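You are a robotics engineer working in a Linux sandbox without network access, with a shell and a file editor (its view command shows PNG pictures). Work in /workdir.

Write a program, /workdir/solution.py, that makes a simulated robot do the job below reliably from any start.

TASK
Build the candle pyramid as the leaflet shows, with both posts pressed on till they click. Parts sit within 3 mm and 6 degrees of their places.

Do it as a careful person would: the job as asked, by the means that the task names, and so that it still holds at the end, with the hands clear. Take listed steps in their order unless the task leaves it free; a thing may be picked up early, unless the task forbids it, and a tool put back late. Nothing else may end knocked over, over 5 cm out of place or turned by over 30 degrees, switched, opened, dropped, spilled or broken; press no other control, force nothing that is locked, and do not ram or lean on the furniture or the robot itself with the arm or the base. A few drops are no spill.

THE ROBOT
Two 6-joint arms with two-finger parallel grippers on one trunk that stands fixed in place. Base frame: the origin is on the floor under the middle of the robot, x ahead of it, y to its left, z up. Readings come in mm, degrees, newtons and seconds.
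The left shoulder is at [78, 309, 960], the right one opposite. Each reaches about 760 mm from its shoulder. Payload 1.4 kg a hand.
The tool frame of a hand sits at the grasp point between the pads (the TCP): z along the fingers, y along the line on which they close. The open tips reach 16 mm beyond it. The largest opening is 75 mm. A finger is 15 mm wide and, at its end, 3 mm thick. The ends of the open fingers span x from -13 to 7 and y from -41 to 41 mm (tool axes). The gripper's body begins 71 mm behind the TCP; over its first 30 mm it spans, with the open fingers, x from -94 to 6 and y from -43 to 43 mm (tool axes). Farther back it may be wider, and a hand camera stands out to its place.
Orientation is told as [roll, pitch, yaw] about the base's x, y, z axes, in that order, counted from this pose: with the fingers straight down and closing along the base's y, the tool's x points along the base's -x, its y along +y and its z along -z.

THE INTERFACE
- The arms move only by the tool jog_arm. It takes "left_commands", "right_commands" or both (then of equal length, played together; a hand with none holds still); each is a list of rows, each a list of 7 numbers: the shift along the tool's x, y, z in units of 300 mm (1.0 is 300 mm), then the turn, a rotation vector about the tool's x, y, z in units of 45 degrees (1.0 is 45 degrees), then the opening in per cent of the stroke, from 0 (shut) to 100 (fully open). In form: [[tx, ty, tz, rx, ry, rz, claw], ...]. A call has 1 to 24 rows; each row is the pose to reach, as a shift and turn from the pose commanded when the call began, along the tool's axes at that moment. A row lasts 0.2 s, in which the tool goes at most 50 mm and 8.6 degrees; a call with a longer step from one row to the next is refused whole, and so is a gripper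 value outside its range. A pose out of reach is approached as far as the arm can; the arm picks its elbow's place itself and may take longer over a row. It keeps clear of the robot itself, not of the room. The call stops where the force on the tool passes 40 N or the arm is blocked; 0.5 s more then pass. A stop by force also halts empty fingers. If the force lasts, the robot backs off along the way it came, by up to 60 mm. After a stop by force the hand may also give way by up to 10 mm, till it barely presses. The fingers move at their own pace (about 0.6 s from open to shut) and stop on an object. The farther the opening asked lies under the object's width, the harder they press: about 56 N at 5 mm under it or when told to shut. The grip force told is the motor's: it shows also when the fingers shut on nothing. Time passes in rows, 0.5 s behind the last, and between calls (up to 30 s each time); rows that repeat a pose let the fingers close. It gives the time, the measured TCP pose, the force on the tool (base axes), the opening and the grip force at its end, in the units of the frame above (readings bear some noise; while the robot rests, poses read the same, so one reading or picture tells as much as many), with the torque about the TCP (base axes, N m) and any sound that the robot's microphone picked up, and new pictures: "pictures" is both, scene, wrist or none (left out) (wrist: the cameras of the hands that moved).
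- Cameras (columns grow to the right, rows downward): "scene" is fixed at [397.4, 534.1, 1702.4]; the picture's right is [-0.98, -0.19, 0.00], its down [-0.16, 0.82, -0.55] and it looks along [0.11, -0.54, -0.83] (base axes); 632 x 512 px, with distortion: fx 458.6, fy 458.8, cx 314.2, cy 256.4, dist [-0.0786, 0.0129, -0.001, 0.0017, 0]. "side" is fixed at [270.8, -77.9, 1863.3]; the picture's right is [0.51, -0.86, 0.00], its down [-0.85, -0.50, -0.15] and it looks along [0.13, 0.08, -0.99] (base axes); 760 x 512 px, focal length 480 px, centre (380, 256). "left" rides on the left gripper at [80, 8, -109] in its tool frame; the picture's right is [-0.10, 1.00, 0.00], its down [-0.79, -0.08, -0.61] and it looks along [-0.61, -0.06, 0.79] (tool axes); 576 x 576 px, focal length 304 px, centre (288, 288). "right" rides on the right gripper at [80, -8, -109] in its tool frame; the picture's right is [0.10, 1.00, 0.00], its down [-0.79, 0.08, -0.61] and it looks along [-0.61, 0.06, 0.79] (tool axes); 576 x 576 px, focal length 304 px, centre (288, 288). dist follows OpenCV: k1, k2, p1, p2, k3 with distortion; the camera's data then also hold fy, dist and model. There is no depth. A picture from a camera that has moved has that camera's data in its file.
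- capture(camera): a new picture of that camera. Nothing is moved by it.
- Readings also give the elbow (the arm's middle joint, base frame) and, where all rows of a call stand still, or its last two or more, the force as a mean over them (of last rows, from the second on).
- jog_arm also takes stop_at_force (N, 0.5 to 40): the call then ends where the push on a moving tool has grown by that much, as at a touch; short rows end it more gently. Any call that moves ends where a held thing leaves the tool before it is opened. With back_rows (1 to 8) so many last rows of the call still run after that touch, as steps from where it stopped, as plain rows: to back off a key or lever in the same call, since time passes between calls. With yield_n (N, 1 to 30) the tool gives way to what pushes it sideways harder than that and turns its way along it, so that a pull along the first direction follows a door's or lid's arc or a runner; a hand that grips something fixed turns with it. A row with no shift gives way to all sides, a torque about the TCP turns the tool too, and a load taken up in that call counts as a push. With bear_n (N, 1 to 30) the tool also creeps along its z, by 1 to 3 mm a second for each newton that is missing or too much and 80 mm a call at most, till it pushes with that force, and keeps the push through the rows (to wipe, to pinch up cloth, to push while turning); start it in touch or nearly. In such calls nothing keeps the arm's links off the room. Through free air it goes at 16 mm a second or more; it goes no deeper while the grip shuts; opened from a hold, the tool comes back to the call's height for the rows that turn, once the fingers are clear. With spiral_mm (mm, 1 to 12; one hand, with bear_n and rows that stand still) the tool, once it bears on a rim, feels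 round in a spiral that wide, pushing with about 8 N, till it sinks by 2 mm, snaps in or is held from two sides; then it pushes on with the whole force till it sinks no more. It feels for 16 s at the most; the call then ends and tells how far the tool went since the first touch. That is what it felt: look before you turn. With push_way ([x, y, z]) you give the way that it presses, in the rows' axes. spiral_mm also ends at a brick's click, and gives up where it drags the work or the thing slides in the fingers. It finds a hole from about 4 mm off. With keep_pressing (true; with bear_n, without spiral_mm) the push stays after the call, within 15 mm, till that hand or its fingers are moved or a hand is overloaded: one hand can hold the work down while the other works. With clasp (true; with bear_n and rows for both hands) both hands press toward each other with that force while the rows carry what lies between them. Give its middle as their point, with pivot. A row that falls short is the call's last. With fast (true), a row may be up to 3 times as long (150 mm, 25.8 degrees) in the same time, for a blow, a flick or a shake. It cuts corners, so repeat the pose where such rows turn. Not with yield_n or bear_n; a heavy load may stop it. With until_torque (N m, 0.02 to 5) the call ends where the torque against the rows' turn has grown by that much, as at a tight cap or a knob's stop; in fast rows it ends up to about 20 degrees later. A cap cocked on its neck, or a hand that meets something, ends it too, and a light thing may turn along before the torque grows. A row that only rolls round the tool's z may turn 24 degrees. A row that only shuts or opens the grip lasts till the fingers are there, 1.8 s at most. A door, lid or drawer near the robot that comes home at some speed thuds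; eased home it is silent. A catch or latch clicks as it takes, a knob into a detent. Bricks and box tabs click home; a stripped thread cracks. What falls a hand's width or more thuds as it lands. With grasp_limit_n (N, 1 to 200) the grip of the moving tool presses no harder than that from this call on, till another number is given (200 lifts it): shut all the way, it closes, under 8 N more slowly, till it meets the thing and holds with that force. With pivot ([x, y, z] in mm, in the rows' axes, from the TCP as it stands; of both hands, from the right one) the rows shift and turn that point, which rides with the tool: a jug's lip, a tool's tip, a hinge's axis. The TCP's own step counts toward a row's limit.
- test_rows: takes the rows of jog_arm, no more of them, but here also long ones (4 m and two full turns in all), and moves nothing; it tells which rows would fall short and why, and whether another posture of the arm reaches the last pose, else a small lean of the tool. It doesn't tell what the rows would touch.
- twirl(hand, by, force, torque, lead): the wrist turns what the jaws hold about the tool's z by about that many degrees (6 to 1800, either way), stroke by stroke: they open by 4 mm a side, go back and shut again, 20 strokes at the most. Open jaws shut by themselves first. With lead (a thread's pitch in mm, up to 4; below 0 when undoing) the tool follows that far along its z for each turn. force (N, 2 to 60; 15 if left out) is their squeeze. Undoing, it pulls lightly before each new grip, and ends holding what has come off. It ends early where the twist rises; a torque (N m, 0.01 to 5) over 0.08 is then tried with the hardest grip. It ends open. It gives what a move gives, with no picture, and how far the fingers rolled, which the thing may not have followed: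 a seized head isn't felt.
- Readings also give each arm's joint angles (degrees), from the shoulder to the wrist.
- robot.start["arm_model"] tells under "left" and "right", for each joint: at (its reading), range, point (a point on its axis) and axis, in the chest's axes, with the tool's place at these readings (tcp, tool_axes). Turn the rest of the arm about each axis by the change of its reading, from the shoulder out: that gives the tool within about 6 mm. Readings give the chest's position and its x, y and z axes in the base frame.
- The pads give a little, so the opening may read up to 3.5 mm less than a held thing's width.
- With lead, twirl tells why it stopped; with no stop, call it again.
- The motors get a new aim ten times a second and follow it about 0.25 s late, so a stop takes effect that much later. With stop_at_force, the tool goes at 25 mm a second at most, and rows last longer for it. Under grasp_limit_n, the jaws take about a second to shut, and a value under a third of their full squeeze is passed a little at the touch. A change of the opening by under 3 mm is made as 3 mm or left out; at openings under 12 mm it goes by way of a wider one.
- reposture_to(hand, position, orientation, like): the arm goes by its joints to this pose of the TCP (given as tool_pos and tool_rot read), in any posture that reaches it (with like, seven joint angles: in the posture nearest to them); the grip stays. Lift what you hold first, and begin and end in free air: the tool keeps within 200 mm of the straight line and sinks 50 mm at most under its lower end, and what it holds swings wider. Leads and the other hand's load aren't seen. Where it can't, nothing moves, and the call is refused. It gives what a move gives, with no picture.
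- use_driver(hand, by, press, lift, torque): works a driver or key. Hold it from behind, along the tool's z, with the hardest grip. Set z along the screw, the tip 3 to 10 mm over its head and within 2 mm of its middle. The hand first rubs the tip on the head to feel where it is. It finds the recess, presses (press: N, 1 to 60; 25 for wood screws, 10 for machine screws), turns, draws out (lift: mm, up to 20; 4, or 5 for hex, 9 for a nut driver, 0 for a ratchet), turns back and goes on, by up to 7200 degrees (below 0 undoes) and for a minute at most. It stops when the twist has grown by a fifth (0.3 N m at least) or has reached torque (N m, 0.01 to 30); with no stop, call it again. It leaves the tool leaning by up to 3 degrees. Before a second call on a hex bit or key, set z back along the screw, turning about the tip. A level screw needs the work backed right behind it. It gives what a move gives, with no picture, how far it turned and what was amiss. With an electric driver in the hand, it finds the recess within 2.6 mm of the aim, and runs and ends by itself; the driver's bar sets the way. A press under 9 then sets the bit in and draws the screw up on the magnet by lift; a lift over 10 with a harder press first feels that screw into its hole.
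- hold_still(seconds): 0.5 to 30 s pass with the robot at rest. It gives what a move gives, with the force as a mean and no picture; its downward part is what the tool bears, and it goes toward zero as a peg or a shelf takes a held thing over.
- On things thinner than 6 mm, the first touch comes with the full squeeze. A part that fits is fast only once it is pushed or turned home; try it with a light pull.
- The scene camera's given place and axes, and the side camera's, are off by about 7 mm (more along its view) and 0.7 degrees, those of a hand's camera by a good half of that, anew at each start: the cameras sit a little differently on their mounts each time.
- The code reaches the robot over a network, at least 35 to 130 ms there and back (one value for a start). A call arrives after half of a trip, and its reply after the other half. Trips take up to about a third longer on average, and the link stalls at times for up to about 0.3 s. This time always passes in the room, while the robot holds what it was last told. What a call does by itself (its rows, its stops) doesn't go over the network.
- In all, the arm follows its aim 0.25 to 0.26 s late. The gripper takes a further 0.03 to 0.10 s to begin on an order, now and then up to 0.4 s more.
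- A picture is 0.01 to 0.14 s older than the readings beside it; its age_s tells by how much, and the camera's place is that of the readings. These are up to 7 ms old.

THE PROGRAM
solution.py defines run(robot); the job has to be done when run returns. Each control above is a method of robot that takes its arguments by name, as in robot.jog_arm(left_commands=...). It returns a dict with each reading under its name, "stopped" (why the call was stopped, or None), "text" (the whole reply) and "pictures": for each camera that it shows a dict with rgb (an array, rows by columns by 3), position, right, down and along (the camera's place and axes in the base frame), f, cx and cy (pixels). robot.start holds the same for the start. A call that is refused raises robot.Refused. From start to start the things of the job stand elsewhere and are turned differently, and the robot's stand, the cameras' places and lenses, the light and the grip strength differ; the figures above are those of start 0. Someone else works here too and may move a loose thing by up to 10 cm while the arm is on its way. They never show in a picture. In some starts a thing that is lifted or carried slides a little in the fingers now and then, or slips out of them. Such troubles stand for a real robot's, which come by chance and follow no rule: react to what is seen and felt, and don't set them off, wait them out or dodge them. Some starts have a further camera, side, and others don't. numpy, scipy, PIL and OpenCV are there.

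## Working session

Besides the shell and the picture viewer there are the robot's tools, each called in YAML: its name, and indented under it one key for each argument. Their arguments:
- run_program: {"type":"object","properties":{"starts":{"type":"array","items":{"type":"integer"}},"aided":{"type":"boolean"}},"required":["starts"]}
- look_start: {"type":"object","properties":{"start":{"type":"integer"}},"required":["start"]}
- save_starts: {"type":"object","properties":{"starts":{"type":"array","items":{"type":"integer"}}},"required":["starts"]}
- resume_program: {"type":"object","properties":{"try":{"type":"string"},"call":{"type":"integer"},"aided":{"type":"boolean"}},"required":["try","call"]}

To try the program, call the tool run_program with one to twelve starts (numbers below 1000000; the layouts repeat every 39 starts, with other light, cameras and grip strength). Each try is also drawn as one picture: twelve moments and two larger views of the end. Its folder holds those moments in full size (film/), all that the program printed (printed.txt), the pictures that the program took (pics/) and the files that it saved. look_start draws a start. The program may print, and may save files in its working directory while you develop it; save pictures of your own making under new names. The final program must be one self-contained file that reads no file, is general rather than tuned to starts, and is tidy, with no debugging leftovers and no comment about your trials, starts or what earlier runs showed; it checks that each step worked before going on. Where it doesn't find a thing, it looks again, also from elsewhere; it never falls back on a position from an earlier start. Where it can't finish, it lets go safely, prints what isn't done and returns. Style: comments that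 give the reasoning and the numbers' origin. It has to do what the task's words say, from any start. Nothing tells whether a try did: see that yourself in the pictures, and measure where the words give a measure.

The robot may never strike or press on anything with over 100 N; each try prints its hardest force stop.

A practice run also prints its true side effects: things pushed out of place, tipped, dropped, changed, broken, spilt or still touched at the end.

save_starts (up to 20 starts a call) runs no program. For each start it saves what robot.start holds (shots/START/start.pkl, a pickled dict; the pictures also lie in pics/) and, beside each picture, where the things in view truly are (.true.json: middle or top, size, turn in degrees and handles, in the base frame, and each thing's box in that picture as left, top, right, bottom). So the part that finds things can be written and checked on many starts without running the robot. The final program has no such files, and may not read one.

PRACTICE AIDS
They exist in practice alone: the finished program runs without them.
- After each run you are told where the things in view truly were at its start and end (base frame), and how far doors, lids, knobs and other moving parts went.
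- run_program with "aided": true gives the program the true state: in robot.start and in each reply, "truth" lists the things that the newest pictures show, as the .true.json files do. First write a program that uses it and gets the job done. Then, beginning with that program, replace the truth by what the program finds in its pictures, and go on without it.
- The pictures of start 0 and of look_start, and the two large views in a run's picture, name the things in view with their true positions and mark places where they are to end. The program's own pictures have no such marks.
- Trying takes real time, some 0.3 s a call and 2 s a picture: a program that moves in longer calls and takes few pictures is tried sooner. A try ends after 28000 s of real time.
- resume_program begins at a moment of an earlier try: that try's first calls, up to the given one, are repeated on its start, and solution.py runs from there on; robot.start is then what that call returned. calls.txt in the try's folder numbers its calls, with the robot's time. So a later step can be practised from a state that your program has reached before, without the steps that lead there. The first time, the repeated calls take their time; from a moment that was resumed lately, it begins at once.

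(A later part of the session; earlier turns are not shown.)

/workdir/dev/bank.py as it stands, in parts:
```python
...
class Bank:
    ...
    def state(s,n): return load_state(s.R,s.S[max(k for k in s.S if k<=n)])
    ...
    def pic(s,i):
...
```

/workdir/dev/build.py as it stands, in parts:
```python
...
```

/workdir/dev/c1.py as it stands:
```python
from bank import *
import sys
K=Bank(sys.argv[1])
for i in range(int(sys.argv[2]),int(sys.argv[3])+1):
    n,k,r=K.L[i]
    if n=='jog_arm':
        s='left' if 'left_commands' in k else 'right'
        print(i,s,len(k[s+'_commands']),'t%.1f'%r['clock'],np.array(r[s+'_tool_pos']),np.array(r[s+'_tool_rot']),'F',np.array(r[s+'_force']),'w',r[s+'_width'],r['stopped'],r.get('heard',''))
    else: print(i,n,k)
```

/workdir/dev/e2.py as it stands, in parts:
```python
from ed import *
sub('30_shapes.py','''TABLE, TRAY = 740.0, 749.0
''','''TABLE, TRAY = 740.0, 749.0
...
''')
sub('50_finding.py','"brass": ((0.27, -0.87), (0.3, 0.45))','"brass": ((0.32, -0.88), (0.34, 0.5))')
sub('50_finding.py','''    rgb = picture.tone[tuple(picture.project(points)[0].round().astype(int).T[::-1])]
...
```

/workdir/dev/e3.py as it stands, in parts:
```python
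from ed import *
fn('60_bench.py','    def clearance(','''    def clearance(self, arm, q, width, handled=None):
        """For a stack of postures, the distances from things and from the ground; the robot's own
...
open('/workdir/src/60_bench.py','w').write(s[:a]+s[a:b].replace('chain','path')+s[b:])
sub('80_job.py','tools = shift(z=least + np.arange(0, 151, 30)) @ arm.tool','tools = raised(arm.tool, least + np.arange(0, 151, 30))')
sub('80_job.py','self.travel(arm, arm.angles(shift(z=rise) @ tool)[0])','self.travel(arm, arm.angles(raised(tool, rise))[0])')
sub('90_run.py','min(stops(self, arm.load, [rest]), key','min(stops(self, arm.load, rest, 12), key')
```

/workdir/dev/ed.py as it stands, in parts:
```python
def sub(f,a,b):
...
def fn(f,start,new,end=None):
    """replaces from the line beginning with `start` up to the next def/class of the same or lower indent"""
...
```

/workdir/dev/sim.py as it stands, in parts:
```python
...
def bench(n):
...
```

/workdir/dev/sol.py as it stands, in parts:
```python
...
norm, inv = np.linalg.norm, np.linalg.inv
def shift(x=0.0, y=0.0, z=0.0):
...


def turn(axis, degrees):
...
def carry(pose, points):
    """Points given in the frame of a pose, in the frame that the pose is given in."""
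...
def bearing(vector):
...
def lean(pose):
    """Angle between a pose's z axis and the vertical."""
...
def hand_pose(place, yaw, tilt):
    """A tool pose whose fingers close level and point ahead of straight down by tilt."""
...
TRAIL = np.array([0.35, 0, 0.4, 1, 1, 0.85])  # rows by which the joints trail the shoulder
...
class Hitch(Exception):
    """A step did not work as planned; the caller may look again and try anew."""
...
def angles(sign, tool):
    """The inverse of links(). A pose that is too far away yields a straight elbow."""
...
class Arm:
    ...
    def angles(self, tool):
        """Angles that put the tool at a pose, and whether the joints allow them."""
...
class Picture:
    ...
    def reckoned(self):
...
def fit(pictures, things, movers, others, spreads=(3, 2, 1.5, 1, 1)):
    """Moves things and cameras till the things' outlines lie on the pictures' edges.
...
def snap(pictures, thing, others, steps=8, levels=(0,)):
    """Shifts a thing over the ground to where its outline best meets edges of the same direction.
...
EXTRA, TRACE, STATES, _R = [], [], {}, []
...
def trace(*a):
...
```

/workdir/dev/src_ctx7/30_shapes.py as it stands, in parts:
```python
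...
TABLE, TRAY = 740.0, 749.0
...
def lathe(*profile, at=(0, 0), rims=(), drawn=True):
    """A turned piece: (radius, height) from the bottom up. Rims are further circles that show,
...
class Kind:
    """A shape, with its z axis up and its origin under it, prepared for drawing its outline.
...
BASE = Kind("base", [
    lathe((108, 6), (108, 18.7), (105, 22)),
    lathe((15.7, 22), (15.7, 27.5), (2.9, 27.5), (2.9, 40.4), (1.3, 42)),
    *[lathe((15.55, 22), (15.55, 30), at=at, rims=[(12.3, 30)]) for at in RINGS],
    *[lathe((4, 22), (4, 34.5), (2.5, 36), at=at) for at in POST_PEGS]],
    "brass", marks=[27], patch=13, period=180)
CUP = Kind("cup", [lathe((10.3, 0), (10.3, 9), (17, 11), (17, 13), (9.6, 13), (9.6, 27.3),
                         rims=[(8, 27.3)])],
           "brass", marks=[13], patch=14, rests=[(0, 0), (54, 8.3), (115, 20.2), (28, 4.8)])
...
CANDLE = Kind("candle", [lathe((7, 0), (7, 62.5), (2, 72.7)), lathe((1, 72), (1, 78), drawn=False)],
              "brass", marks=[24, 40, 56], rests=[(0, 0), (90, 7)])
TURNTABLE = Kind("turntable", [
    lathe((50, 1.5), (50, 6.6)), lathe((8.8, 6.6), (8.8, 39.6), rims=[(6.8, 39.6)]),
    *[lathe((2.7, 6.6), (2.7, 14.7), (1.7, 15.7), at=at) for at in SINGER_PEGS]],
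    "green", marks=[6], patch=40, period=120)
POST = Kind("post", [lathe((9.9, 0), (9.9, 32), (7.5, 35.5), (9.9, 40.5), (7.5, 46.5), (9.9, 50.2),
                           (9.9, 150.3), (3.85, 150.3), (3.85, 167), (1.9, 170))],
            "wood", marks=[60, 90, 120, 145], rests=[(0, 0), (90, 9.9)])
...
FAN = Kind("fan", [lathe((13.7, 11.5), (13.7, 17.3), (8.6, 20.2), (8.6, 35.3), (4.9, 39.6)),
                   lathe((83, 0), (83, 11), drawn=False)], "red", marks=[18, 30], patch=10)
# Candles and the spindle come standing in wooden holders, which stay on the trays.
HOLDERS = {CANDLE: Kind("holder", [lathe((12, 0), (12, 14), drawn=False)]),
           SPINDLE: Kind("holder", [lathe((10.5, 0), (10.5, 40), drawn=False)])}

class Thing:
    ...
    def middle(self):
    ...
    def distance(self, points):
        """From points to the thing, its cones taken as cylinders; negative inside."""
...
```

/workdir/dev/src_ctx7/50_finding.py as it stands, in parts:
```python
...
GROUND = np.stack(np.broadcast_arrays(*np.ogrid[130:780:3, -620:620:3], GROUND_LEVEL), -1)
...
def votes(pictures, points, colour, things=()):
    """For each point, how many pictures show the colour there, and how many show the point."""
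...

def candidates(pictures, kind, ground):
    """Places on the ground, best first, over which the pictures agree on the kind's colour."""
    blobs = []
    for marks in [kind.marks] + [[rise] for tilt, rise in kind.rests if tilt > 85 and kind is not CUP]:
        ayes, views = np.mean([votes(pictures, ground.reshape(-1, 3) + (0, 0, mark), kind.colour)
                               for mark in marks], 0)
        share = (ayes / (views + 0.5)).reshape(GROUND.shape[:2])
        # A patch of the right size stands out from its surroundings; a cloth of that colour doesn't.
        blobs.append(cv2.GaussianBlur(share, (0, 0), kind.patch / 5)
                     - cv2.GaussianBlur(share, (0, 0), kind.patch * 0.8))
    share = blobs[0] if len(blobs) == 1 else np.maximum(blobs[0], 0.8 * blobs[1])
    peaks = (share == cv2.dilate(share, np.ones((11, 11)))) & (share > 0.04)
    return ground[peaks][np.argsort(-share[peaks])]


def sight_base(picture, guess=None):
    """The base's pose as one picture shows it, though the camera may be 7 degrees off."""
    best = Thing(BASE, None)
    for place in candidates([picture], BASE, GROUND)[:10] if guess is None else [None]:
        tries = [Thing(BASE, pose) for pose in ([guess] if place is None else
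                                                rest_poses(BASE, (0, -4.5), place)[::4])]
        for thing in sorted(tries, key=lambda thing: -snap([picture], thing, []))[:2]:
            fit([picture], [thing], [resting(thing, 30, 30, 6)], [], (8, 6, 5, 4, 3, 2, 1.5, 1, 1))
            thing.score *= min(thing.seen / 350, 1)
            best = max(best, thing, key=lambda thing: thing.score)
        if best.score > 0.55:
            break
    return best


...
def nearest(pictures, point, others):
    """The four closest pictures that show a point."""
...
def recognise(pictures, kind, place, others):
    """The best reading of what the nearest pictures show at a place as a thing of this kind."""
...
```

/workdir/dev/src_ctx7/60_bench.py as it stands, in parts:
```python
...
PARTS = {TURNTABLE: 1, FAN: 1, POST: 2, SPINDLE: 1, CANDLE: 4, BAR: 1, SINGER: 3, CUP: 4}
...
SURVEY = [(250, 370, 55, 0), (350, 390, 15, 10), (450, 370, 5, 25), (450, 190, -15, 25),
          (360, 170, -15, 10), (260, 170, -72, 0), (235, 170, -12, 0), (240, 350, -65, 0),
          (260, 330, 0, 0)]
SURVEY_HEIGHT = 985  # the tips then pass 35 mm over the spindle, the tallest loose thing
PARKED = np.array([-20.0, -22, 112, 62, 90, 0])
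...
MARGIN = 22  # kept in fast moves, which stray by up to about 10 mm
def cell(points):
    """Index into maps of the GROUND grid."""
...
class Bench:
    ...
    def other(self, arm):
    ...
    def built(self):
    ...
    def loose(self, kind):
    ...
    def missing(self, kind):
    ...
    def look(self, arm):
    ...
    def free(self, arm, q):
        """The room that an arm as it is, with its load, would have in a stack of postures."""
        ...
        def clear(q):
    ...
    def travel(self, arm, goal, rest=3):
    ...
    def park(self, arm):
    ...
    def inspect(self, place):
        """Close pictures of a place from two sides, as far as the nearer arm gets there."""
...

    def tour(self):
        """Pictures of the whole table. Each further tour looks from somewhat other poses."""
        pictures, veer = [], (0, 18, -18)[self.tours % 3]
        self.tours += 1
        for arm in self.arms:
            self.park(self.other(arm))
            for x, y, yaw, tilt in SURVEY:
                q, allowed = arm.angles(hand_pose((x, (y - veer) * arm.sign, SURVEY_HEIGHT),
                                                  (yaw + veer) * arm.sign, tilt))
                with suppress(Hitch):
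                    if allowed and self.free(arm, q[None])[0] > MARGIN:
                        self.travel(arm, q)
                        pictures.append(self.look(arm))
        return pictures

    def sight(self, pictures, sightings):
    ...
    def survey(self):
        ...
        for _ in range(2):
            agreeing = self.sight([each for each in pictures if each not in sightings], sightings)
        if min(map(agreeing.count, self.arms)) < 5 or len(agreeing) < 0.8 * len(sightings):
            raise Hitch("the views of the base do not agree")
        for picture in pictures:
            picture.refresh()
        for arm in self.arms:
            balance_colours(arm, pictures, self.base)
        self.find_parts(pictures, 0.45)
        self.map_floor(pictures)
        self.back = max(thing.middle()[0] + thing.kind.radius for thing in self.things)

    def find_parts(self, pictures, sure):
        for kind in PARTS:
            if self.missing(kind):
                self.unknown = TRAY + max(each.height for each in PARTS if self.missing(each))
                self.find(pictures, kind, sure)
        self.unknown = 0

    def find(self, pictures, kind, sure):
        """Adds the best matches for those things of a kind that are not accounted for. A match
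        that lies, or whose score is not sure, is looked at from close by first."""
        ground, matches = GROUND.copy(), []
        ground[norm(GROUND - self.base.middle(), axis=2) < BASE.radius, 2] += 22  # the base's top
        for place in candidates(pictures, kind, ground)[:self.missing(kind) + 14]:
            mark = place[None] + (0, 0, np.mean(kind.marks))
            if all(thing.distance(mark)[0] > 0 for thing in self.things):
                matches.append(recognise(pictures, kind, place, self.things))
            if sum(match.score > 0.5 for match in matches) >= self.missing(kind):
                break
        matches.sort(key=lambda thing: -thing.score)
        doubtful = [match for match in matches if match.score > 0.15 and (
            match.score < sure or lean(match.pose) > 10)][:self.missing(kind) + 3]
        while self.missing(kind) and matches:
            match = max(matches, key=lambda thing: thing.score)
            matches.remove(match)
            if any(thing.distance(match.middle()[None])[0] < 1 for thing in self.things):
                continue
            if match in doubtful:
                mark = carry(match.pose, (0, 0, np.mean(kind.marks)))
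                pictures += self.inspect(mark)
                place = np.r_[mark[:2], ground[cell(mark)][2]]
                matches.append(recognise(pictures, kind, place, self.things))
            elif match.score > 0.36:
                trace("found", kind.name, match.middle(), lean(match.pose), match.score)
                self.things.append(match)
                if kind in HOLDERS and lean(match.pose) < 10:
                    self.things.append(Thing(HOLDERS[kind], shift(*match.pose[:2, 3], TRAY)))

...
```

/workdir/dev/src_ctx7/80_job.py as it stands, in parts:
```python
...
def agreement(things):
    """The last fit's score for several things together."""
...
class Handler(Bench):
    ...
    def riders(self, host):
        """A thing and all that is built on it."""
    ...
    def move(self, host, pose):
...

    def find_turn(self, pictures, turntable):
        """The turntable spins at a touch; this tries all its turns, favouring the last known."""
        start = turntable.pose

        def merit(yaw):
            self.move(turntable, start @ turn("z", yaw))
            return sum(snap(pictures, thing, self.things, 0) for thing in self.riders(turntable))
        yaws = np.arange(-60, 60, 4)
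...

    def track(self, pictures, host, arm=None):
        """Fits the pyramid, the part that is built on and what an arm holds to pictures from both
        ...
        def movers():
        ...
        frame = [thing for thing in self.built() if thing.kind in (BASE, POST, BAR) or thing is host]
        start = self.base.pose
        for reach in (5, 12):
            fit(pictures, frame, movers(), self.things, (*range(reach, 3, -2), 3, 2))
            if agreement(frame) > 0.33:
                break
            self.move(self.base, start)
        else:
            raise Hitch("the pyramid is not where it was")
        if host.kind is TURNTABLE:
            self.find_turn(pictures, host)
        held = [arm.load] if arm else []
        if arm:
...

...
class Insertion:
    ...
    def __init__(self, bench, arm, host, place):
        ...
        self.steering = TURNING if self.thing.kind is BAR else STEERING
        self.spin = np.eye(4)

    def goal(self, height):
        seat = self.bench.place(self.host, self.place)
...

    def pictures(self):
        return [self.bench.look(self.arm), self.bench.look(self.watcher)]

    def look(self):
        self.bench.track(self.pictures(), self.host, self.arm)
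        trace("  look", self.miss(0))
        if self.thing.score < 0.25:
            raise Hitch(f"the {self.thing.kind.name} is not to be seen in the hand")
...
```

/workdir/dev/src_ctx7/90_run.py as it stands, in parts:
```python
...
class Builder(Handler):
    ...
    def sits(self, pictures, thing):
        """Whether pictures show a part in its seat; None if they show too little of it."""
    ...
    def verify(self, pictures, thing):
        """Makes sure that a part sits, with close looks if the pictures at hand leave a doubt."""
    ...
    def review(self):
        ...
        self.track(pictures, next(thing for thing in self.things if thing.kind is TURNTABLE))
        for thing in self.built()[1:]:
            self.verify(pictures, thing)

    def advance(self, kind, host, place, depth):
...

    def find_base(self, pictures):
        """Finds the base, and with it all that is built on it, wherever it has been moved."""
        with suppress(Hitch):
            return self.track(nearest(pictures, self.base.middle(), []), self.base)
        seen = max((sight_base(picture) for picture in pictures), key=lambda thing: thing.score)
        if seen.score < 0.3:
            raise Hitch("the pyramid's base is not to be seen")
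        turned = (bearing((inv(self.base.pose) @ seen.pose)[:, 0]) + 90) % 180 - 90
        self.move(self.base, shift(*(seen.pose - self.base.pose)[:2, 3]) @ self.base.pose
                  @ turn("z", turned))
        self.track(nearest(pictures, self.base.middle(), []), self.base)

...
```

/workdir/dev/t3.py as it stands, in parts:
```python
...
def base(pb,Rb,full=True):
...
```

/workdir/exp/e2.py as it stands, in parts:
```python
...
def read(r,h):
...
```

```bash
cd /workdir/dev && python - <<'E'
from ed import *
fn('50_finding.py','def candidates(','''def candidates(pictures, kind, ground, count):
    """Places on the ground over which the pictures agree on the kind's colour: so many of the best
    for a thing that stands, then those for one that lies flat."""
    places = []
    for marks in [kind.marks] + [[rise] for tilt, rise in kind.rests if tilt > 85 and kind is not CUP]:
        ayes, views = np.mean([votes(pictures, ground.reshape(-1, 3) + (0, 0, mark), kind.colour)
                               for mark in marks], 0)
        share = (ayes / (views + 0.5)).reshape(GROUND.shape[:2])
        # A patch of the right size stands out from its surroundings; a cloth of that colour doesn't.
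        share = (cv2.GaussianBlur(share, (0, 0), kind.patch / 5)
                 - cv2.GaussianBlur(share, (0, 0), kind.patch * 0.8))
        peaks = (share == cv2.dilate(share, np.ones((11, 11)))) & (share > 0.04)
        places += list(ground[peaks][np.argsort(-share[peaks])][:count])
    return places''')
sub('50_finding.py',"candidates([picture], BASE, GROUND)[:10]","candidates([picture], BASE, GROUND, 10)")
sub('50_finding.py',"""            best = max(best, thing, key=lambda thing: thing.score)
        if best.score > 0.55 and not rest[0]:""","""            # Even with one side up on a tray's edge, a small thing leans by over 17 degrees.
            if thing.score > best.score and not (rest[0] and lean(thing.pose) < 17):
                best = thing
        if best.score > 0.55 and not rest[0]:""")
sub('30_shapes.py',"""# Candles and the spindle come standing in wooden holders, which stay on the trays.
HOLDERS = {CANDLE: Kind("holder", [lathe((12, 0), (12, 14), drawn=False)]),
""","""# The slender things come standing in or on wooden holders, which stay on the trays.
HOLDERS = {CANDLE: Kind("holder", [lathe((12, 0), (12, 14), drawn=False)]),
           POST: Kind("holder", [lathe((4, 0), (4, 13), drawn=False)]),
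""")
fn('60_bench.py','    def find_parts(','''    def find_parts(self, pictures, doubt):
        for kind in PARTS:
            if self.missing(kind):
                self.unknown = TRAY + max(each.height for each in PARTS if self.missing(each))
                self.find(pictures, kind, doubt)
        self.unknown = 0''')
fn('60_bench.py','    def find(','''    def find(self, pictures, kind, doubt):
        """Adds the best matches for those things of a kind that are not accounted for. A match
        that lies, or that passes by less than doubt, is looked at from close by first."""
        def vacant(point):
            return all(thing.distance(point[None])[0] > 1 for thing in self.things)

        def accept(match):
            trace("found", kind.name, match.middle(), lean(match.pose), match.score)
            self.things.append(match)
            if kind in HOLDERS and lean(match.pose) < 10:
                self.things.append(Thing(HOLDERS[kind], shift(*match.pose[:2, 3], TRAY)))
        passing = 0.36 if kind.colour == "brass" else 0.5  # gleaming things show fewer edges
        ground, matches = GROUND.copy(), []
        ground[norm(GROUND - self.base.middle(), axis=2) < BASE.radius, 2] += 22  # the base's top
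        for place in candidates(pictures, kind, ground, self.missing(kind) + 12):
            if self.missing(kind) and vacant(place + (0, 0, np.mean(kind.marks))):
                match = recognise(pictures, kind, place, self.things)
                if match.score > passing + 2 * doubt and lean(match.pose) < 10 and vacant(match.middle()):
                    accept(match)
                elif match.score > 0.15:
                    matches.append(match)
        doubtful = [match for match in matches if match.score < passing + doubt or lean(match.pose) > 10]
        looks = self.missing(kind) + 3
        while self.missing(kind) and matches:
            match = max(matches, key=lambda thing: thing.score)
            matches.remove(match)
            if not vacant(match.middle()):
                continue
            if match in doubtful and looks:
                looks -= 1
                mark = carry(match.pose, (0, 0, np.mean(kind.marks)))
                pictures += self.inspect(mark)
                place = np.r_[mark[:2], ground[cell(mark)][2]]
                matches.append(recognise(pictures, kind, place, self.things))
            elif match.score > passing:
                accept(match)''')
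sub('60_bench.py',"self.find_parts(pictures, 0.45)","self.find_parts(pictures, 0.09)")
fn('60_bench.py','    def tour(','''    def tour(self):
        """Pictures of the whole table, from higher up if the hand holds something long. Each
        further tour looks from somewhat other poses."""
        pictures, veer = [], (0, 18, -18)[self.tours % 3]
        self.tours += 1
        for arm in self.arms:
            self.park(self.other(arm))
            for x, y, yaw, tilt in SURVEY:
                q, allowed = arm.angles(hand_pose((x, (y - veer) * arm.sign, SURVEY_HEIGHTS),
                                                  (yaw + veer) * arm.sign, tilt))
                with suppress(Hitch):
                    for posture in q[allowed & (self.free(arm, q) > MARGIN)][:1]:
                        self.travel(arm, posture)
                        pictures.append(self.look(arm))
        return pictures''')
sub('60_bench.py',"SURVEY_HEIGHT = 985  # the tips then pass 35 mm over the spindle, the tallest loose thing",
"SURVEY_HEIGHTS = (985, 1030, 1085)  # at the first, the tips pass 35 mm over the spindle")
fn('80_job.py','    def find_turn(','''    def find_turn(self, pictures, host, most):
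        """Tries all turns of a thing up to most degrees either way, favouring the last known."""
        start = host.pose

        def merit(yaw):
            self.move(host, start @ turn("z", yaw))
            return sum(snap(pictures, thing, self.things, 0) for thing in self.riders(host))
        yaws = np.arange(-most, most, 4 if host.kind is TURNTABLE else 1.5)
        merits = [merit(yaw) + 0.015 * (yaw == 0) for yaw in yaws]
        trace("  turn", yaws[np.argmax(merits)], max(merits) - np.median(merits))
        merit(yaws[np.argmax(merits)])''')
sub('80_job.py',"""        start = self.base.pose
        for reach in (5, 12):
            fit(pictures, frame, movers(), self.things, (*range(reach, 3, -2), 3, 2))
            if agreement(frame) > 0.33:
                break
            self.move(self.base, start)
        else:
            raise Hitch("the pyramid is not where it was")
        if host.kind is TURNTABLE:
            self.find_turn(pictures, host)
""","""        starts = [(each, each.pose) for each in self.built() + pictures]
        for reach in (5, 12):
            fit(pictures, frame, movers(), self.things, (*range(reach, 3, -2), 3, 2))
            # The fan, once it is on, may hide all the rest.
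            if agreement(frame) > 0.33 or not self.loose(FAN) and sum(t.seen for t in frame) < 100:
                break
            for each, pose in starts:
                each.pose = pose
        else:
            raise Hitch("the pyramid is not where it was")
        if host.kind is TURNTABLE:  # it spins at a touch
            self.find_turn(pictures, host, 60)
""")
sub('80_job.py',"""        self.spin = np.eye(4)

    def goal""","""        self.spin, self.side_view = np.eye(4), None

    def goal""")
fn('80_job.py','    def pictures(','''    def pictures(self):
        """One from each hand. The watcher stands still, so what was learnt of its pose holds on."""
        own, side_view = self.bench.look(self.arm), self.bench.look(self.watcher)
        if self.side_view:
            side_view.pose = self.side_view.pose @ inv(self.side_view.reckoned()) @ side_view.pose
        self.side_view = side_view
        return [own, side_view]''')
fn('90_run.py','    def find_base(','''    def find_base(self, pictures):
        """Finds the pyramid within 12 cm of its last place: first its round rim, then its turn."""
        pictures, start = nearest(pictures, self.base.middle(), []), self.base.pose
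        trials = [Thing(BASE, shift(x, y) @ start) for x, y in product(range(-120, 121, 24), repeat=2)]
        for trial in sorted(trials, key=lambda trial: -snap(pictures, trial, [], 12))[:4] if pictures else []:
            self.move(self.base, trial.pose)
            self.find_turn(pictures, self.base, 45)
            with suppress(Hitch):
                return self.track(pictures, self.base)
        self.move(self.base, start)
        raise Hitch("the pyramid's base is not to be seen")''')
sub('90_run.py',"""        for thing in self.built()[1:]:
            self.verify(pictures, thing)""","""        for thing in self.built()[1:]:
            if self.sits(pictures, thing) is False:
                self.verify([], thing)""")
E
cd .. && python dev/build.py lib && cd dev && cat > g4.py <<'E'
from bank import *
K=Bank('030_start18')
for c0,c1 in((169,193),(202,242),(242,282)):
    K.B=B=K.state(152);P=[K.pic(i) for i in K.caps if c0<i<=c1];t=time.time();sol.TRACE.clear();print(len(P),[p.arm.side[0] for p in nearest(P,B.base.middle(),[])])
    try: B.find_base(P)
    except Hitch as h: print(h)
    print(B.base.pose[:3,3],bearing(B.base.pose[:,0]),sol.TRACE,time.time()-t)
E
python g4.py
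```

```text
9 ['l', 'l', 'l']
[615.7  19.1 740.2] -173.71829617281938 ['0   turn 6.00 0.46', '0   track 0.66'] 5.585258483886719
18 ['l', 'l', 'l', 'r']
[614.5  18.1 739.2] -173.9186117999082 ['0   turn 6.00 0.84', '0   track 0.64'] 7.567817449569702
18 ['l', 'l', 'l', 'r']
[614.7  18.8 739.7] -173.80593014327027 ['0   turn 7.50 0.62', '0   track 0.67'] 7.578003406524658
```

```bash
cd /workdir
cd dev && timeout 300 python sim.py 18 2>&1 | tail -5; cd .. && echo "LIMIT = (7000, 7)" > exp/full.py && python dev/build.py dev exp/full.py && python -c "import ast;ast.parse(open('solution.py').read())" && (nohup sh -c 'while true; do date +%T; free -m | sed -n 2p; ps -eo rss,cmd --sort=-rss | head -3 | cut -c1-80; sleep 120; done' > /tmp/mem.log 2>&1 &)
```

```text
18 OK [589.  72.] 0 |cup 2 3 1 1 |tur 1 |sin 6 3 1 |can 1 <locate candle seen 49> 2 <locate candle seen 43> 0 0 |pos 7(60)s32 3(48)s24 |bar 5(52) |spi 5(68) |fan 2(44) <sits fan seen 0> calls 594 cpu 18
1894 lines
```

run_program:
  starts: [0,1,2,6,13,16,18,22]
  aided: true

```text
start 0: the program ran to its end; ended at 1207 s after 725 calls; force stops 0; side effects: none; picture: runs/031_start0/film.png
truly, at the start (base frame, mm): pyramid base middle [576.0, -29.0, 761.0], turned -90.0 degrees; brass candle cup middle [415.0, 330.0, 762.0], turned 87.0 degrees; pyramid candle middle [495.0, 315.0, 786.0], turned -90.0 degrees; brass candle cup middle [425.0, 255.0, 762.0], turned -90.0 degrees; pyramid candle middle [495.0, 255.0, 786.0], turned -90.0 degrees; brass candle cup middle [411.0, 6.0, 753.0], turned 128.0 degrees; pyramid candle middle [495.0, 195.0, 786.0], turned -90.0 degrees; brass candle cup middle [433.0, 91.0, 756.0], turned 3.0 degrees; pyramid candle middle [495.0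, 135.0, 786.0], turned -90.0 degrees; turntable middle [452.0, -247.0, 769.0], turned -90.0 degrees; carol singer middle [558.0, -393.0, 775.0], turned 170.0 degrees; carol singer middle [392.0, -391.0, 775.0], turned -7.0 degrees; carol singer middle [448.0, -474.0, 749.0], turned 0.0 degrees; cross bar middle [565.0, -249.0, 758.0], turned -98.0 degrees; spindle middle [650.0, -386.0, 839.0], turned -90.0 degrees; fan wheel middle [620.0, 225.0, 768.0], turned -90.0 degrees
truly, at the end (base frame, mm): pyramid base middle [576.0, -29.0, 761.0], turned -90.0 degrees; brass candle cup middle [506.0, 26.0, 775.0], turned 50.0 degrees; pyramid candle middle [506.0, -84.0, 811.0], turned -129.0 degrees; brass candle cup middle [506.0, -84.0, 775.0], turned -126.0 degrees; pyramid candle middle [506.0, 26.0, 811.0], turned -119.0 degrees; brass candle cup middle [647.0, -84.0, 775.0], turned 97.0 degrees; pyramid candle middle [646.0, 26.0, 811.0], turned -101.0 degrees; brass candle cup middle [646.0, 26.0, 775.0], turned 66.0 degrees; pyramid candle middle [647.0, -84.0, 811.0], turned -112.0 degrees; turntable middle [577.0, -29.0, 788.0], turned -78.0 degrees; carol singer middle [587.0, 3.0, 801.0], turned -115.0 degrees; carol singer middle [544.0, -36.0, 801.0], turned 26.0 degrees; carol singer middle [598.0, -53.0, 801.0], turned 107.0 degrees; cross bar middle [576.0, -29.0, 921.0], turned -90.0 degrees; spindle middle [575.0, -29.0, 878.0], turned -53.0 degrees; fan wheel middle [574.0, -28.0, 972.0], turned -116.0 degrees
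The candle pyramid is built.
725 JUDGE worst 2.2 2 turned post unseen
calls 726 pics 217 real 1597 cpu 110

start 1: the program ran to its end; ended at 1551 s after 836 calls; force stops 0; side effects: none; picture: runs/031_start1/film.png
truly, at the start (base frame, mm): pyramid base middle [341.0, 52.0, 761.0], turned 179.0 degrees; brass candle cup middle [297.0, 437.0, 762.0], turned 73.0 degrees; pyramid candle middle [345.0, 415.0, 786.0], turned -90.0 degrees; brass candle cup middle [227.0, 427.0, 756.0], turned 161.0 degrees; pyramid candle middle [345.0, 355.0, 786.0], turned -90.0 degrees; brass candle cup middle [257.0, 301.0, 762.0], turned -144.0 degrees; pyramid candle middle [345.0, 295.0, 786.0], turned -90.0 degrees; brass candle cup middle [275.0, 235.0, 762.0], turned -90.0 degrees; pyramid candle middle [345.0, 235.0, 786.0], turned -90.0 degrees; turntable middle [248.0, -215.0, 769.0], turned -6.0 degrees; carol singer middle [462.0, -321.0, 775.0], turned 121.0 degrees; carol singer middle [409.0, -357.0, 749.0], turned -1.0 degrees; carol singer middle [416.0, -272.0, 775.0], turned 116.0 degrees; cross bar middle [544.0, -162.0, 758.0], turned 91.0 degrees; spindle middle [500.0, -286.0, 839.0], turned -90.0 degrees; fan wheel middle [470.0, 325.0, 768.0], turned -90.0 degrees
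truly, at the end (base frame, mm): pyramid base middle [341.0, 52.0, 761.0], turned 179.0 degrees; brass candle cup middle [285.0, -17.0, 775.0], turned 29.0 degrees; pyramid candle middle [395.0, -20.0, 811.0], turned -159.0 degrees; brass candle cup middle [398.0, 121.0, 775.0], turned -146.0 degrees; pyramid candle middle [288.0, 124.0, 811.0], turned -138.0 degrees; brass candle cup middle [288.0, 124.0, 775.0], turned -177.0 degrees; pyramid candle middle [398.0, 121.0, 811.0], turned -116.0 degrees; brass candle cup middle [395.0, -19.0, 775.0], turned -72.0 degrees; pyramid candle middle [285.0, -17.0, 811.0], turned -134.0 degrees; turntable middle [341.0, 52.0, 788.0], turned -1.0 degrees; carol singer middle [313.0, 69.0, 801.0], turned -55.0 degrees; carol singer middle [370.0, 68.0, 801.0], turned 153.0 degrees; carol singer middle [340.0, 19.0, 801.0], turned 156.0 degrees; cross bar middle [342.0, 52.0, 921.0], turned -1.0 degrees; spindle middle [342.0, 52.0, 878.0], turned -42.0 degrees; fan wheel middle [343.0, 53.0, 972.0], turned -136.0 degrees
Looking again, as the fingers missed the cup.
The candle pyramid is built.
836 JUDGE worst 2.2 2 turned post unseen
calls 837 pics 255 real 2018 cpu 170

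start 2: the program ran to its end; ended at 1788 s after 895 calls; force stops 0; side effects: py candle0 is still touched; picture: runs/031_start2/film.png
truly, at the start (base frame, mm): pyramid base middle [391.0, 81.0, 761.0], turned -90.0 degrees; brass candle cup middle [225.0, 305.0, 756.0], turned -116.0 degrees; pyramid candle middle [345.0, 415.0, 786.0], turned -90.0 degrees; brass candle cup middle [298.0, 354.0, 762.0], turned -19.0 degrees; pyramid candle middle [345.0, 355.0, 786.0], turned -90.0 degrees; brass candle cup middle [227.0, 198.0, 756.0], turned 103.0 degrees; pyramid candle middle [345.0, 295.0, 786.0], turned -90.0 degrees; brass candle cup middle [305.0, 231.0, 762.0], turned -90.0 degrees; pyramid candle middle [345.0, 235.0, 786.0], turned -90.0 degrees; turntable middle [302.0, -147.0, 769.0], turned -90.0 degrees; carol singer middle [245.0, -250.0, 775.0], turned -135.0 degrees; carol singer middle [452.0, -243.0, 775.0], turned 130.0 degrees; carol singer middle [456.0, -336.0, 766.0], turned 99.0 degrees; cross bar middle [405.0, -205.0, 758.0], turned -90.0 degrees; spindle middle [500.0, -286.0, 839.0], turned -90.0 degrees; fan wheel middle [470.0, 325.0, 768.0], turned -90.0 degrees
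truly, at the end (base frame, mm): pyramid base middle [391.0, 81.0, 761.0], turned -90.0 degrees; brass candle cup middle [462.0, 135.0, 775.0], turned -89.0 degrees; pyramid candle middle [276.0, 374.0, 1025.0], turned -75.0 degrees; brass candle cup middle [320.0, 134.0, 778.0], turned -154.0 degrees; pyramid candle middle [344.0, 356.0, 786.0], turned -90.0 degrees; brass candle cup middle [461.0, 26.0, 775.0], turned -165.0 degrees; pyramid candle middle [344.0, 296.0, 786.0], turned -90.0 degrees; brass candle cup middle [321.0, 26.0, 775.0], turned -113.0 degrees; pyramid candle middle [344.0, 236.0, 786.0], turned -90.0 degrees; turntable middle [391.0, 81.0, 788.0], turned -60.0 degrees; carol singer middle [420.0, 64.0, 801.0], turned -87.0 degrees; carol singer middle [363.0, 64.0, 801.0], turned 128.0 degrees; carol singer middle [391.0, 114.0, 801.0], turned -145.0 degrees; cross bar middle [404.0, -206.0, 758.0], turned -90.0 degrees; spindle middle [497.0, -287.0, 839.0], turned -90.0 degrees; fan wheel middle [470.0, 326.0, 768.0], turned -90.0 degrees
Looking again, as the left arm stopped: out of reach.
Looking again, as the cup is not where it was.
Looking again, as the fingers missed the cup.
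Looking again, as the left arm stopped: out of reach.
Looking again, as the left arm cannot reach along a line.
Looking again, as the left arm cannot reach along a line.
Looking again, as the left arm cannot reach along a line.
Looking again, as the left arm cannot reach along a line.
ution.py", line 1856, in run
    try: _run(r)
         ~~~~^^^
  File "solution.py", line 1800, in run
    builder.build()
    ~~~~~~~~~~~~~^^
  File "solution.py", line 1768, in build
    checkpoint(self, seat)
    ~~~~~~~~~~^^^^^^^^^^^^
  File "solution.py", line 1892, in checkpoint
    if late: raise TimeoutError('dev limit')
             ^^^^^^^^^^^^^^^^^^^^^^^^^^^^^^^
TimeoutError: dev limit

895 JUDGE worst 1.5 BAD brass candle cup off 3 tilt 16; BAD pyramid candle off 323 tilt 73; BAD pyramid candle off 223 tilt 0; BAD pyramid candle off 
calls 896 pics 308 real 2339 cpu 210

start 6: the program ran to its end; ended at 3262 s after 1388 calls; force stops 0; side effects: py cup0 on the floor; py candle1 on the floor; py candle2 on the floor; py post1 is still touched; picture: runs/031_start6/film.png
truly, at the start (base frame, mm): pyramid base middle [460.0, -40.0, 761.0], turned -90.0 degrees; brass candle cup middle [322.0, 357.0, 753.0], turned -27.0 degrees; pyramid candle middle [395.0, 315.0, 786.0], turned -90.0 degrees; brass candle cup middle [325.0, 255.0, 762.0], turned -90.0 degrees; pyramid candle middle [395.0, 255.0, 786.0], turned -90.0 degrees; brass candle cup middle [523.0, 72.0, 755.0], turned 18.0 degrees; pyramid candle middle [395.0, 195.0, 786.0], turned -90.0 degrees; brass candle cup middle [275.0, 143.0, 756.0], turned 109.0 degrees; pyramid candle middle [395.0, 135.0, 786.0], turned -90.0 degrees; turntable middle [319.0, -269.0, 769.0], turned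 14.0 degrees; carol singer middle [370.0, -411.0, 775.0], turned 154.0 degrees; carol singer middle [382.0, -145.0, 749.0], turned -165.0 degrees; carol singer middle [307.0, -360.0, 775.0], turned 36.0 degrees; cross bar middle [485.0, -285.0, 758.0], turned -92.0 degrees; spindle middle [550.0, -386.0, 839.0], turned -90.0 degrees; fan wheel middle [540.0, 248.0, 768.0], turned 180.0 degrees
truly, at the end (base frame, mm): pyramid base middle [426.0, -212.0, 911.0], turned 25.0 degrees; brass candle cup middle [495.0, -81.0, 16.0], turned -77.0 degrees; pyramid candle middle [302.0, -692.0, 747.0], turned -92.0 degrees; brass candle cup middle [353.0, -279.0, 765.0], turned 74.0 degrees; pyramid candle middle [129.0, -257.0, 7.0], turned 88.0 degrees; brass candle cup middle [24.0, -169.0, 62.0], turned 45.0 degrees; pyramid candle middle [-34.0, -479.0, 7.0], turned -44.0 degrees; brass candle cup middle [403.0, 56.0, 753.0], turned 59.0 degrees; pyramid candle middle [301.0, -20.0, 747.0], turned 126.0 degrees; turntable middle [419.0, -217.0, 936.0], turned 155.0 degrees; carol singer middle [383.0, -223.0, 939.0], turned -10.0 degrees; carol singer middle [427.0, -191.0, 958.0], turned -59.0 degrees; carol singer middle [435.0, -247.0, 948.0], turned -154.0 degrees; cross bar middle [485.0, -286.0, 758.0], turned -92.0 degrees; spindle middle [550.0, -389.0, 839.0], turned -90.0 degrees; fan wheel middle [540.0, 247.0, 768.0], turned -180.0 degrees
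Looking again, as the cup is not where it was.
Looking again, as the cup is not where it was.
Looking again, as the fingers missed the post.
Looking again, as a post is missing.
Looking again, as a post is missing.
Looking again, as the pyramid is not where it was.
Looking again, as the pyramid is not where it was.
Looking again, as the pyramid is not where it was.
ution.py", line 1856, in run
    try: _run(r)
         ~~~~^^^
  File "solution.py", line 1800, in run
    builder.build()
    ~~~~~~~~~~~~~^^
  File "solution.py", line 1768, in build
    checkpoint(self, seat)
    ~~~~~~~~~~^^^^^^^^^^^^
  File "solution.py", line 1892, in checkpoint
    if late: raise TimeoutError('dev limit')
             ^^^^^^^^^^^^^^^^^^^^^^^^^^^^^^^
TimeoutError: dev limit

1388 JUDGE worst 0.0 BAD brass candle cup off 762 tilt 54; BAD brass candle cup off 57 tilt 54; BAD brass candle cup off 783 tilt 45; BAD brass candle
calls 1389 pics 460 real 4426 cpu 644

start 13: the program ran to its end; ended at 2257 s after 1157 calls; force stops 0; side effects: none; picture: runs/031_start13/film.png
truly, at the start (base frame, mm): pyramid base middle [374.0, -43.0, 761.0], turned -92.0 degrees; brass candle cup middle [233.0, 369.0, 755.0], turned -168.0 degrees; pyramid candle middle [297.0, 311.0, 786.0], turned -85.0 degrees; brass candle cup middle [251.0, 245.0, 762.0], turned -147.0 degrees; pyramid candle middle [301.0, 252.0, 786.0], turned -85.0 degrees; brass candle cup middle [388.0, 111.0, 762.0], turned 177.0 degrees; pyramid candle middle [306.0, 192.0, 786.0], turned -85.0 degrees; brass candle cup middle [213.0, 50.0, 753.0], turned -95.0 degrees; pyramid candle middle [311.0, 132.0, 786.0], turned -85.0 degrees; turntable middle [257.0, -251.0, 769.0], turned -86.0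 degrees; carol singer middle [231.0, -346.0, 775.0], turned -86.0 degrees; carol singer middle [266.0, -400.0, 775.0], turned -25.0 degrees; carol singer middle [324.0, -398.0, 775.0], turned -140.0 degrees; cross bar middle [364.0, -303.0, 758.0], turned -86.0 degrees; spindle middle [464.0, -378.0, 839.0], turned -86.0 degrees; fan wheel middle [428.0, 232.0, 768.0], turned -85.0 degrees
truly, at the end (base frame, mm): pyramid base middle [390.0, 44.0, 766.0], turned -33.0 degrees; brass candle cup middle [382.0, 132.0, 785.0], turned 100.0 degrees; pyramid candle middle [383.0, 130.0, 820.0], turned -76.0 degrees; brass candle cup middle [402.0, -45.0, 778.0], turned 23.0 degrees; pyramid candle middle [413.0, -44.0, 812.0], turned -73.0 degrees; brass candle cup middle [307.0, 15.0, 780.0], turned -145.0 degrees; pyramid candle middle [307.0, 13.0, 816.0], turned -57.0 degrees; brass candle cup middle [475.0, 73.0, 781.0], turned -94.0 degrees; pyramid candle middle [475.0, 71.0, 816.0], turned -73.0 degrees; turntable middle [391.0, 43.0, 793.0], turned -7.0 degrees; carol singer middle [449.0, 85.0, 783.0], turned -46.0 degrees; carol singer middle [421.0, 10.0, 787.0], turned 119.0 degrees; carol singer middle [365.0, 63.0, 807.0], turned -20.0 degrees; cross bar middle [392.0, 37.0, 926.0], turned 147.0 degrees; spindle middle [392.0, 38.0, 883.0], turned -148.0 degrees; fan wheel middle [391.0, 32.0, 977.0], turned 24.0 degrees
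Looking again, as the left arm cannot reach along a line.
Looking again, as a fan is missing.
Looking again, as a fan is missing.
Looking again, as a fan is missing.
Looking again, as a fan is missing.
Looking again, as a fan is missing.
Looking again, as a fan is missing.
Looking again, as a fan is missing.
ution.py", line 1856, in run
    try: _run(r)
         ~~~~^^^
  File "solution.py", line 1800, in run
    builder.build()
    ~~~~~~~~~~~~~^^
  File "solution.py", line 1768, in build
    checkpoint(self, seat)
    ~~~~~~~~~~^^^^^^^^^^^^
  File "solution.py", line 1892, in checkpoint
    if late: raise TimeoutError('dev limit')
             ^^^^^^^^^^^^^^^^^^^^^^^^^^^^^^^
TimeoutError: dev limit

1157 JUDGE worst 0.0 BAD brass candle cup off 10 tilt 3; BAD brass candle cup off 5 tilt 17; BAD brass candle cup off 5 tilt 3; BAD brass candle cup o
calls 1158 pics 387 real 2907 cpu 428

start 16: the program ran to its end; ended at 2478 s after 1430 calls; force stops 0; side effects: py spindle is still touched; picture: runs/031_start16/film.png
truly, at the start (base frame, mm): pyramid base middle [343.0, -25.0, 761.0], turned 179.0 degrees; brass candle cup middle [180.0, 356.0, 753.0], turned 129.0 degrees; pyramid candle middle [295.0, 315.0, 786.0], turned -90.0 degrees; brass candle cup middle [225.0, 255.0, 762.0], turned -90.0 degrees; pyramid candle middle [295.0, 255.0, 786.0], turned -90.0 degrees; brass candle cup middle [195.0, 136.0, 762.0], turned 61.0 degrees; pyramid candle middle [295.0, 195.0, 786.0], turned -90.0 degrees; brass candle cup middle [194.0, 64.0, 753.0], turned -66.0 degrees; pyramid candle middle [295.0, 135.0, 786.0], turned -90.0 degrees; turntable middle [223.0, -246.0, 769.0], turned -44.0 degrees; carol singer middle [331.0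, -184.0, 775.0], turned -11.0 degrees; carol singer middle [282.0, -371.0, 775.0], turned 106.0 degrees; carol singer middle [400.0, -385.0, 775.0], turned -25.0 degrees; cross bar middle [386.0, -270.0, 758.0], turned -101.0 degrees; spindle middle [435.0, -384.0, 839.0], turned -94.0 degrees; fan wheel middle [420.0, 225.0, 768.0], turned -90.0 degrees
truly, at the end (base frame, mm): pyramid base middle [343.0, -25.0, 761.0], turned 179.0 degrees; brass candle cup middle [289.0, 46.0, 775.0], turned 10.0 degrees; pyramid candle middle [399.0, 45.0, 811.0], turned -132.0 degrees; brass candle cup middle [399.0, 45.0, 775.0], turned -114.0 degrees; pyramid candle middle [289.0, 46.0, 811.0], turned -126.0 degrees; brass candle cup middle [287.0, -94.0, 775.0], turned 146.0 degrees; pyramid candle middle [287.0, -94.0, 811.0], turned -135.0 degrees; brass candle cup middle [397.0, -95.0, 775.0], turned 164.0 degrees; pyramid candle middle [397.0, -96.0, 811.0], turned -115.0 degrees; turntable middle [343.0, -25.0, 788.0], turned 11.0 degrees; carol singer middle [368.0, -3.0, 801.0], turned 10.0 degrees; carol singer middle [350.0, -57.0, 801.0], turned -107.0 degrees; carol singer middle [312.0, -15.0, 801.0], turned -156.0 degrees; cross bar middle [344.0, -24.0, 921.0], turned 179.0 degrees; spindle middle [218.0, -369.0, 1014.0], turned -79.0 degrees; fan wheel middle [420.0, 225.0, 768.0], turned -90.0 degrees
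Looking again, as the left arm stopped: out of reach.
Looking again, as the left arm stopped: out of reach.
Looking again, as the turntable is not where it was.
Looking again, as the right arm stopped: out of reach.
Looking again, as the spindle does not go in.
Looking again, as the spindle does not go in.
Looking again, as the right arm cannot reach along a line.
Looking again, as the right arm cannot reach along a line.
ution.py", line 1856, in run
    try: _run(r)
         ~~~~^^^
  File "solution.py", line 1800, in run
    builder.build()
    ~~~~~~~~~~~~~^^
  File "solution.py", line 1768, in build
    checkpoint(self, seat)
    ~~~~~~~~~~^^^^^^^^^^^^
  File "solution.py", line 1892, in checkpoint
    if late: raise TimeoutError('dev limit')
             ^^^^^^^^^^^^^^^^^^^^^^^^^^^^^^^
TimeoutError: dev limit

1430 JUDGE worst 1.4 2 turned post unseen; BAD spindle off 390 tilt 117; BAD fan wheel off 332 tilt 0
calls 1431 pics 457 real 3444 cpu 270

start 18: the program ran to its end; ended at 3110 s after 1378 calls; force stops 0; side effects: none; picture: runs/031_start18/film.png
truly, at the start (base frame, mm): pyramid base middle [589.0, 72.0, 761.0], turned -90.0 degrees; brass candle cup middle [546.0, 458.0, 756.0], turned 111.0 degrees; pyramid candle middle [495.0, 415.0, 786.0], turned -90.0 degrees; brass candle cup middle [436.0, 364.0, 762.0], turned 1.0 degrees; pyramid candle middle [495.0, 355.0, 786.0], turned -90.0 degrees; brass candle cup middle [425.0, 295.0, 762.0], turned -90.0 degrees; pyramid candle middle [495.0, 295.0, 786.0], turned -90.0 degrees; brass candle cup middle [422.0, 140.0, 753.0], turned 38.0 degrees; pyramid candle middle [495.0, 235.0, 786.0], turned -90.0 degrees; turntable middle [396.0, -163.0, 769.0], turned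 -42.0 degrees; carol singer middle [574.0, -362.0, 750.0], turned -4.0 degrees; carol singer middle [603.0, -289.0, 775.0], turned 69.0 degrees; carol singer middle [395.0, -294.0, 775.0], turned 4.0 degrees; cross bar middle [555.0, -205.0, 758.0], turned -90.0 degrees; spindle middle [650.0, -286.0, 839.0], turned -90.0 degrees; fan wheel middle [620.0, 325.0, 768.0], turned -90.0 degrees
truly, at the end (base frame, mm): pyramid base middle [589.0, 72.0, 761.0], turned -90.0 degrees; brass candle cup middle [660.0, 17.0, 775.0], turned 9.0 degrees; pyramid candle middle [519.0, 16.0, 811.0], turned -131.0 degrees; brass candle cup middle [659.0, 128.0, 775.0], turned -26.0 degrees; pyramid candle middle [518.0, 126.0, 811.0], turned -116.0 degrees; brass candle cup middle [519.0, 127.0, 775.0], turned -110.0 degrees; pyramid candle middle [659.0, 128.0, 811.0], turned -106.0 degrees; brass candle cup middle [519.0, 16.0, 775.0], turned 32.0 degrees; pyramid candle middle [660.0, 17.0, 811.0], turned -98.0 degrees; turntable middle [589.0, 72.0, 788.0], turned -3.0 degrees; carol singer middle [619.0, 87.0, 801.0], turned 113.0 degrees; carol singer middle [588.0, 40.0, 801.0], turned 110.0 degrees; carol singer middle [562.0, 90.0, 801.0], turned 37.0 degrees; cross bar middle [590.0, 71.0, 921.0], turned -90.0 degrees; spindle middle [650.0, -286.0, 839.0], turned -90.0 degrees; fan wheel middle [620.0, 325.0, 768.0], turned -90.0 degrees
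Looking again, as the right arm cannot reach along a line.
Looking again, as a bar is missing.
Looking again, as a bar is missing.
Looking again, as a bar is missing.
Looking again, as a bar is missing.
Looking again, as a bar is missing.
Looking again, as a bar is missing.
Looking again, as a bar is missing.
ution.py", line 1856, in run
    try: _run(r)
         ~~~~^^^
  File "solution.py", line 1800, in run
    builder.build()
    ~~~~~~~~~~~~~^^
  File "solution.py", line 1768, in build
    checkpoint(self, seat)
    ~~~~~~~~~~^^^^^^^^^^^^
  File "solution.py", line 1892, in checkpoint
    if late: raise TimeoutError('dev limit')
             ^^^^^^^^^^^^^^^^^^^^^^^^^^^^^^^
TimeoutError: dev limit

1378 JUDGE worst 1.5 2 turned post unseen; BAD spindle off 365 tilt 1; BAD fan wheel off 326 tilt 0
calls 1379 pics 471 real 3565 cpu 564

start 22: the program ran to its end; ended at 4673 s after 1889 calls; force stops 0; side effects: none; picture: runs/031_start22/film.png
truly, at the start (base frame, mm): pyramid base middle [510.0, -40.0, 761.0], turned -90.0 degrees; brass candle cup middle [375.0, 315.0, 762.0], turned -90.0 degrees; pyramid candle middle [445.0, 315.0, 786.0], turned -90.0 degrees; brass candle cup middle [375.0, 255.0, 762.0], turned -90.0 degrees; pyramid candle middle [445.0, 255.0, 786.0], turned -90.0 degrees; brass candle cup middle [555.0, 91.0, 756.0], turned -31.0 degrees; pyramid candle middle [445.0, 195.0, 786.0], turned -90.0 degrees; brass candle cup middle [350.0, 1.0, 753.0], turned -95.0 degrees; pyramid candle middle [445.0, 135.0, 786.0], turned -90.0 degrees; turntable middle [402.0, -247.0, 769.0], turned -90.0 degrees; carol singer middle [416.0, -438.0, 766.0], turned 81.0 degrees; carol singer middle [529.0, -157.0,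 762.0], turned -147.0 degrees; carol singer middle [467.0, -379.0, 775.0], turned -159.0 degrees; cross bar middle [505.0, -305.0, 758.0], turned -90.0 degrees; spindle middle [600.0, -386.0, 839.0], turned -90.0 degrees; fan wheel middle [570.0, 225.0, 768.0], turned -90.0 degrees
truly, at the end (base frame, mm): pyramid base middle [538.0, -66.0, 761.0], turned -39.0 degrees; brass candle cup middle [452.0, -86.0, 775.0], turned -81.0 degrees; pyramid candle middle [452.0, -86.0, 811.0], turned -117.0 degrees; brass candle cup middle [538.0, -155.0, 775.0], turned -78.0 degrees; pyramid candle middle [539.0, 23.0, 811.0], turned -47.0 degrees; brass candle cup middle [539.0, 23.0, 775.0], turned 61.0 degrees; pyramid candle middle [538.0, -154.0, 811.0], turned -71.0 degrees; brass candle cup middle [625.0, -45.0, 775.0], turned -67.0 degrees; pyramid candle middle [625.0, -45.0, 811.0], turned -64.0 degrees; turntable middle [538.0, -66.0, 788.0], turned -25.0 degrees; carol singer middle [525.0, -95.0, 801.0], turned 164.0 degrees; carol singer middle [660.0, 59.0, 749.0], turned -134.0 degrees; carol singer middle [520.0, -38.0, 801.0], turned -60.0 degrees; cross bar middle [497.0, -323.0, 758.0], turned -95.0 degrees; spindle middle [585.0, -414.0, 839.0], turned -95.0 degrees; fan wheel middle [570.0, 225.0, 768.0], turned -90.0 degrees
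Looking again, as the fingers missed the post.
Looking again, as a post is missing.
Looking again, as a post is missing.
Looking again, as a post is missing.
Looking again, as a post is missing.
Looking again, as a post is missing.
Looking again, as a post is missing.
Looking again, as a post is missing.
ution.py", line 1856, in run
    try: _run(r)
         ~~~~^^^
  File "solution.py", line 1800, in run
    builder.build()
    ~~~~~~~~~~~~~^^
  File "solution.py", line 1768, in build
    checkpoint(self, seat)
    ~~~~~~~~~~^^^^^^^^^^^^
  File "solution.py", line 1892, in checkpoint
    if late: raise TimeoutError('dev limit')
             ^^^^^^^^^^^^^^^^^^^^^^^^^^^^^^^
TimeoutError: dev limit

1889 JUDGE worst 1.7 2 turned post unseen; BAD cross bar off 307 tilt 0; BAD spindle off 353 tilt 1; BAD fan wheel off 357 tilt 0; BAD carol singer of
calls 1890 pics 693 real 5053 cpu 1073
```

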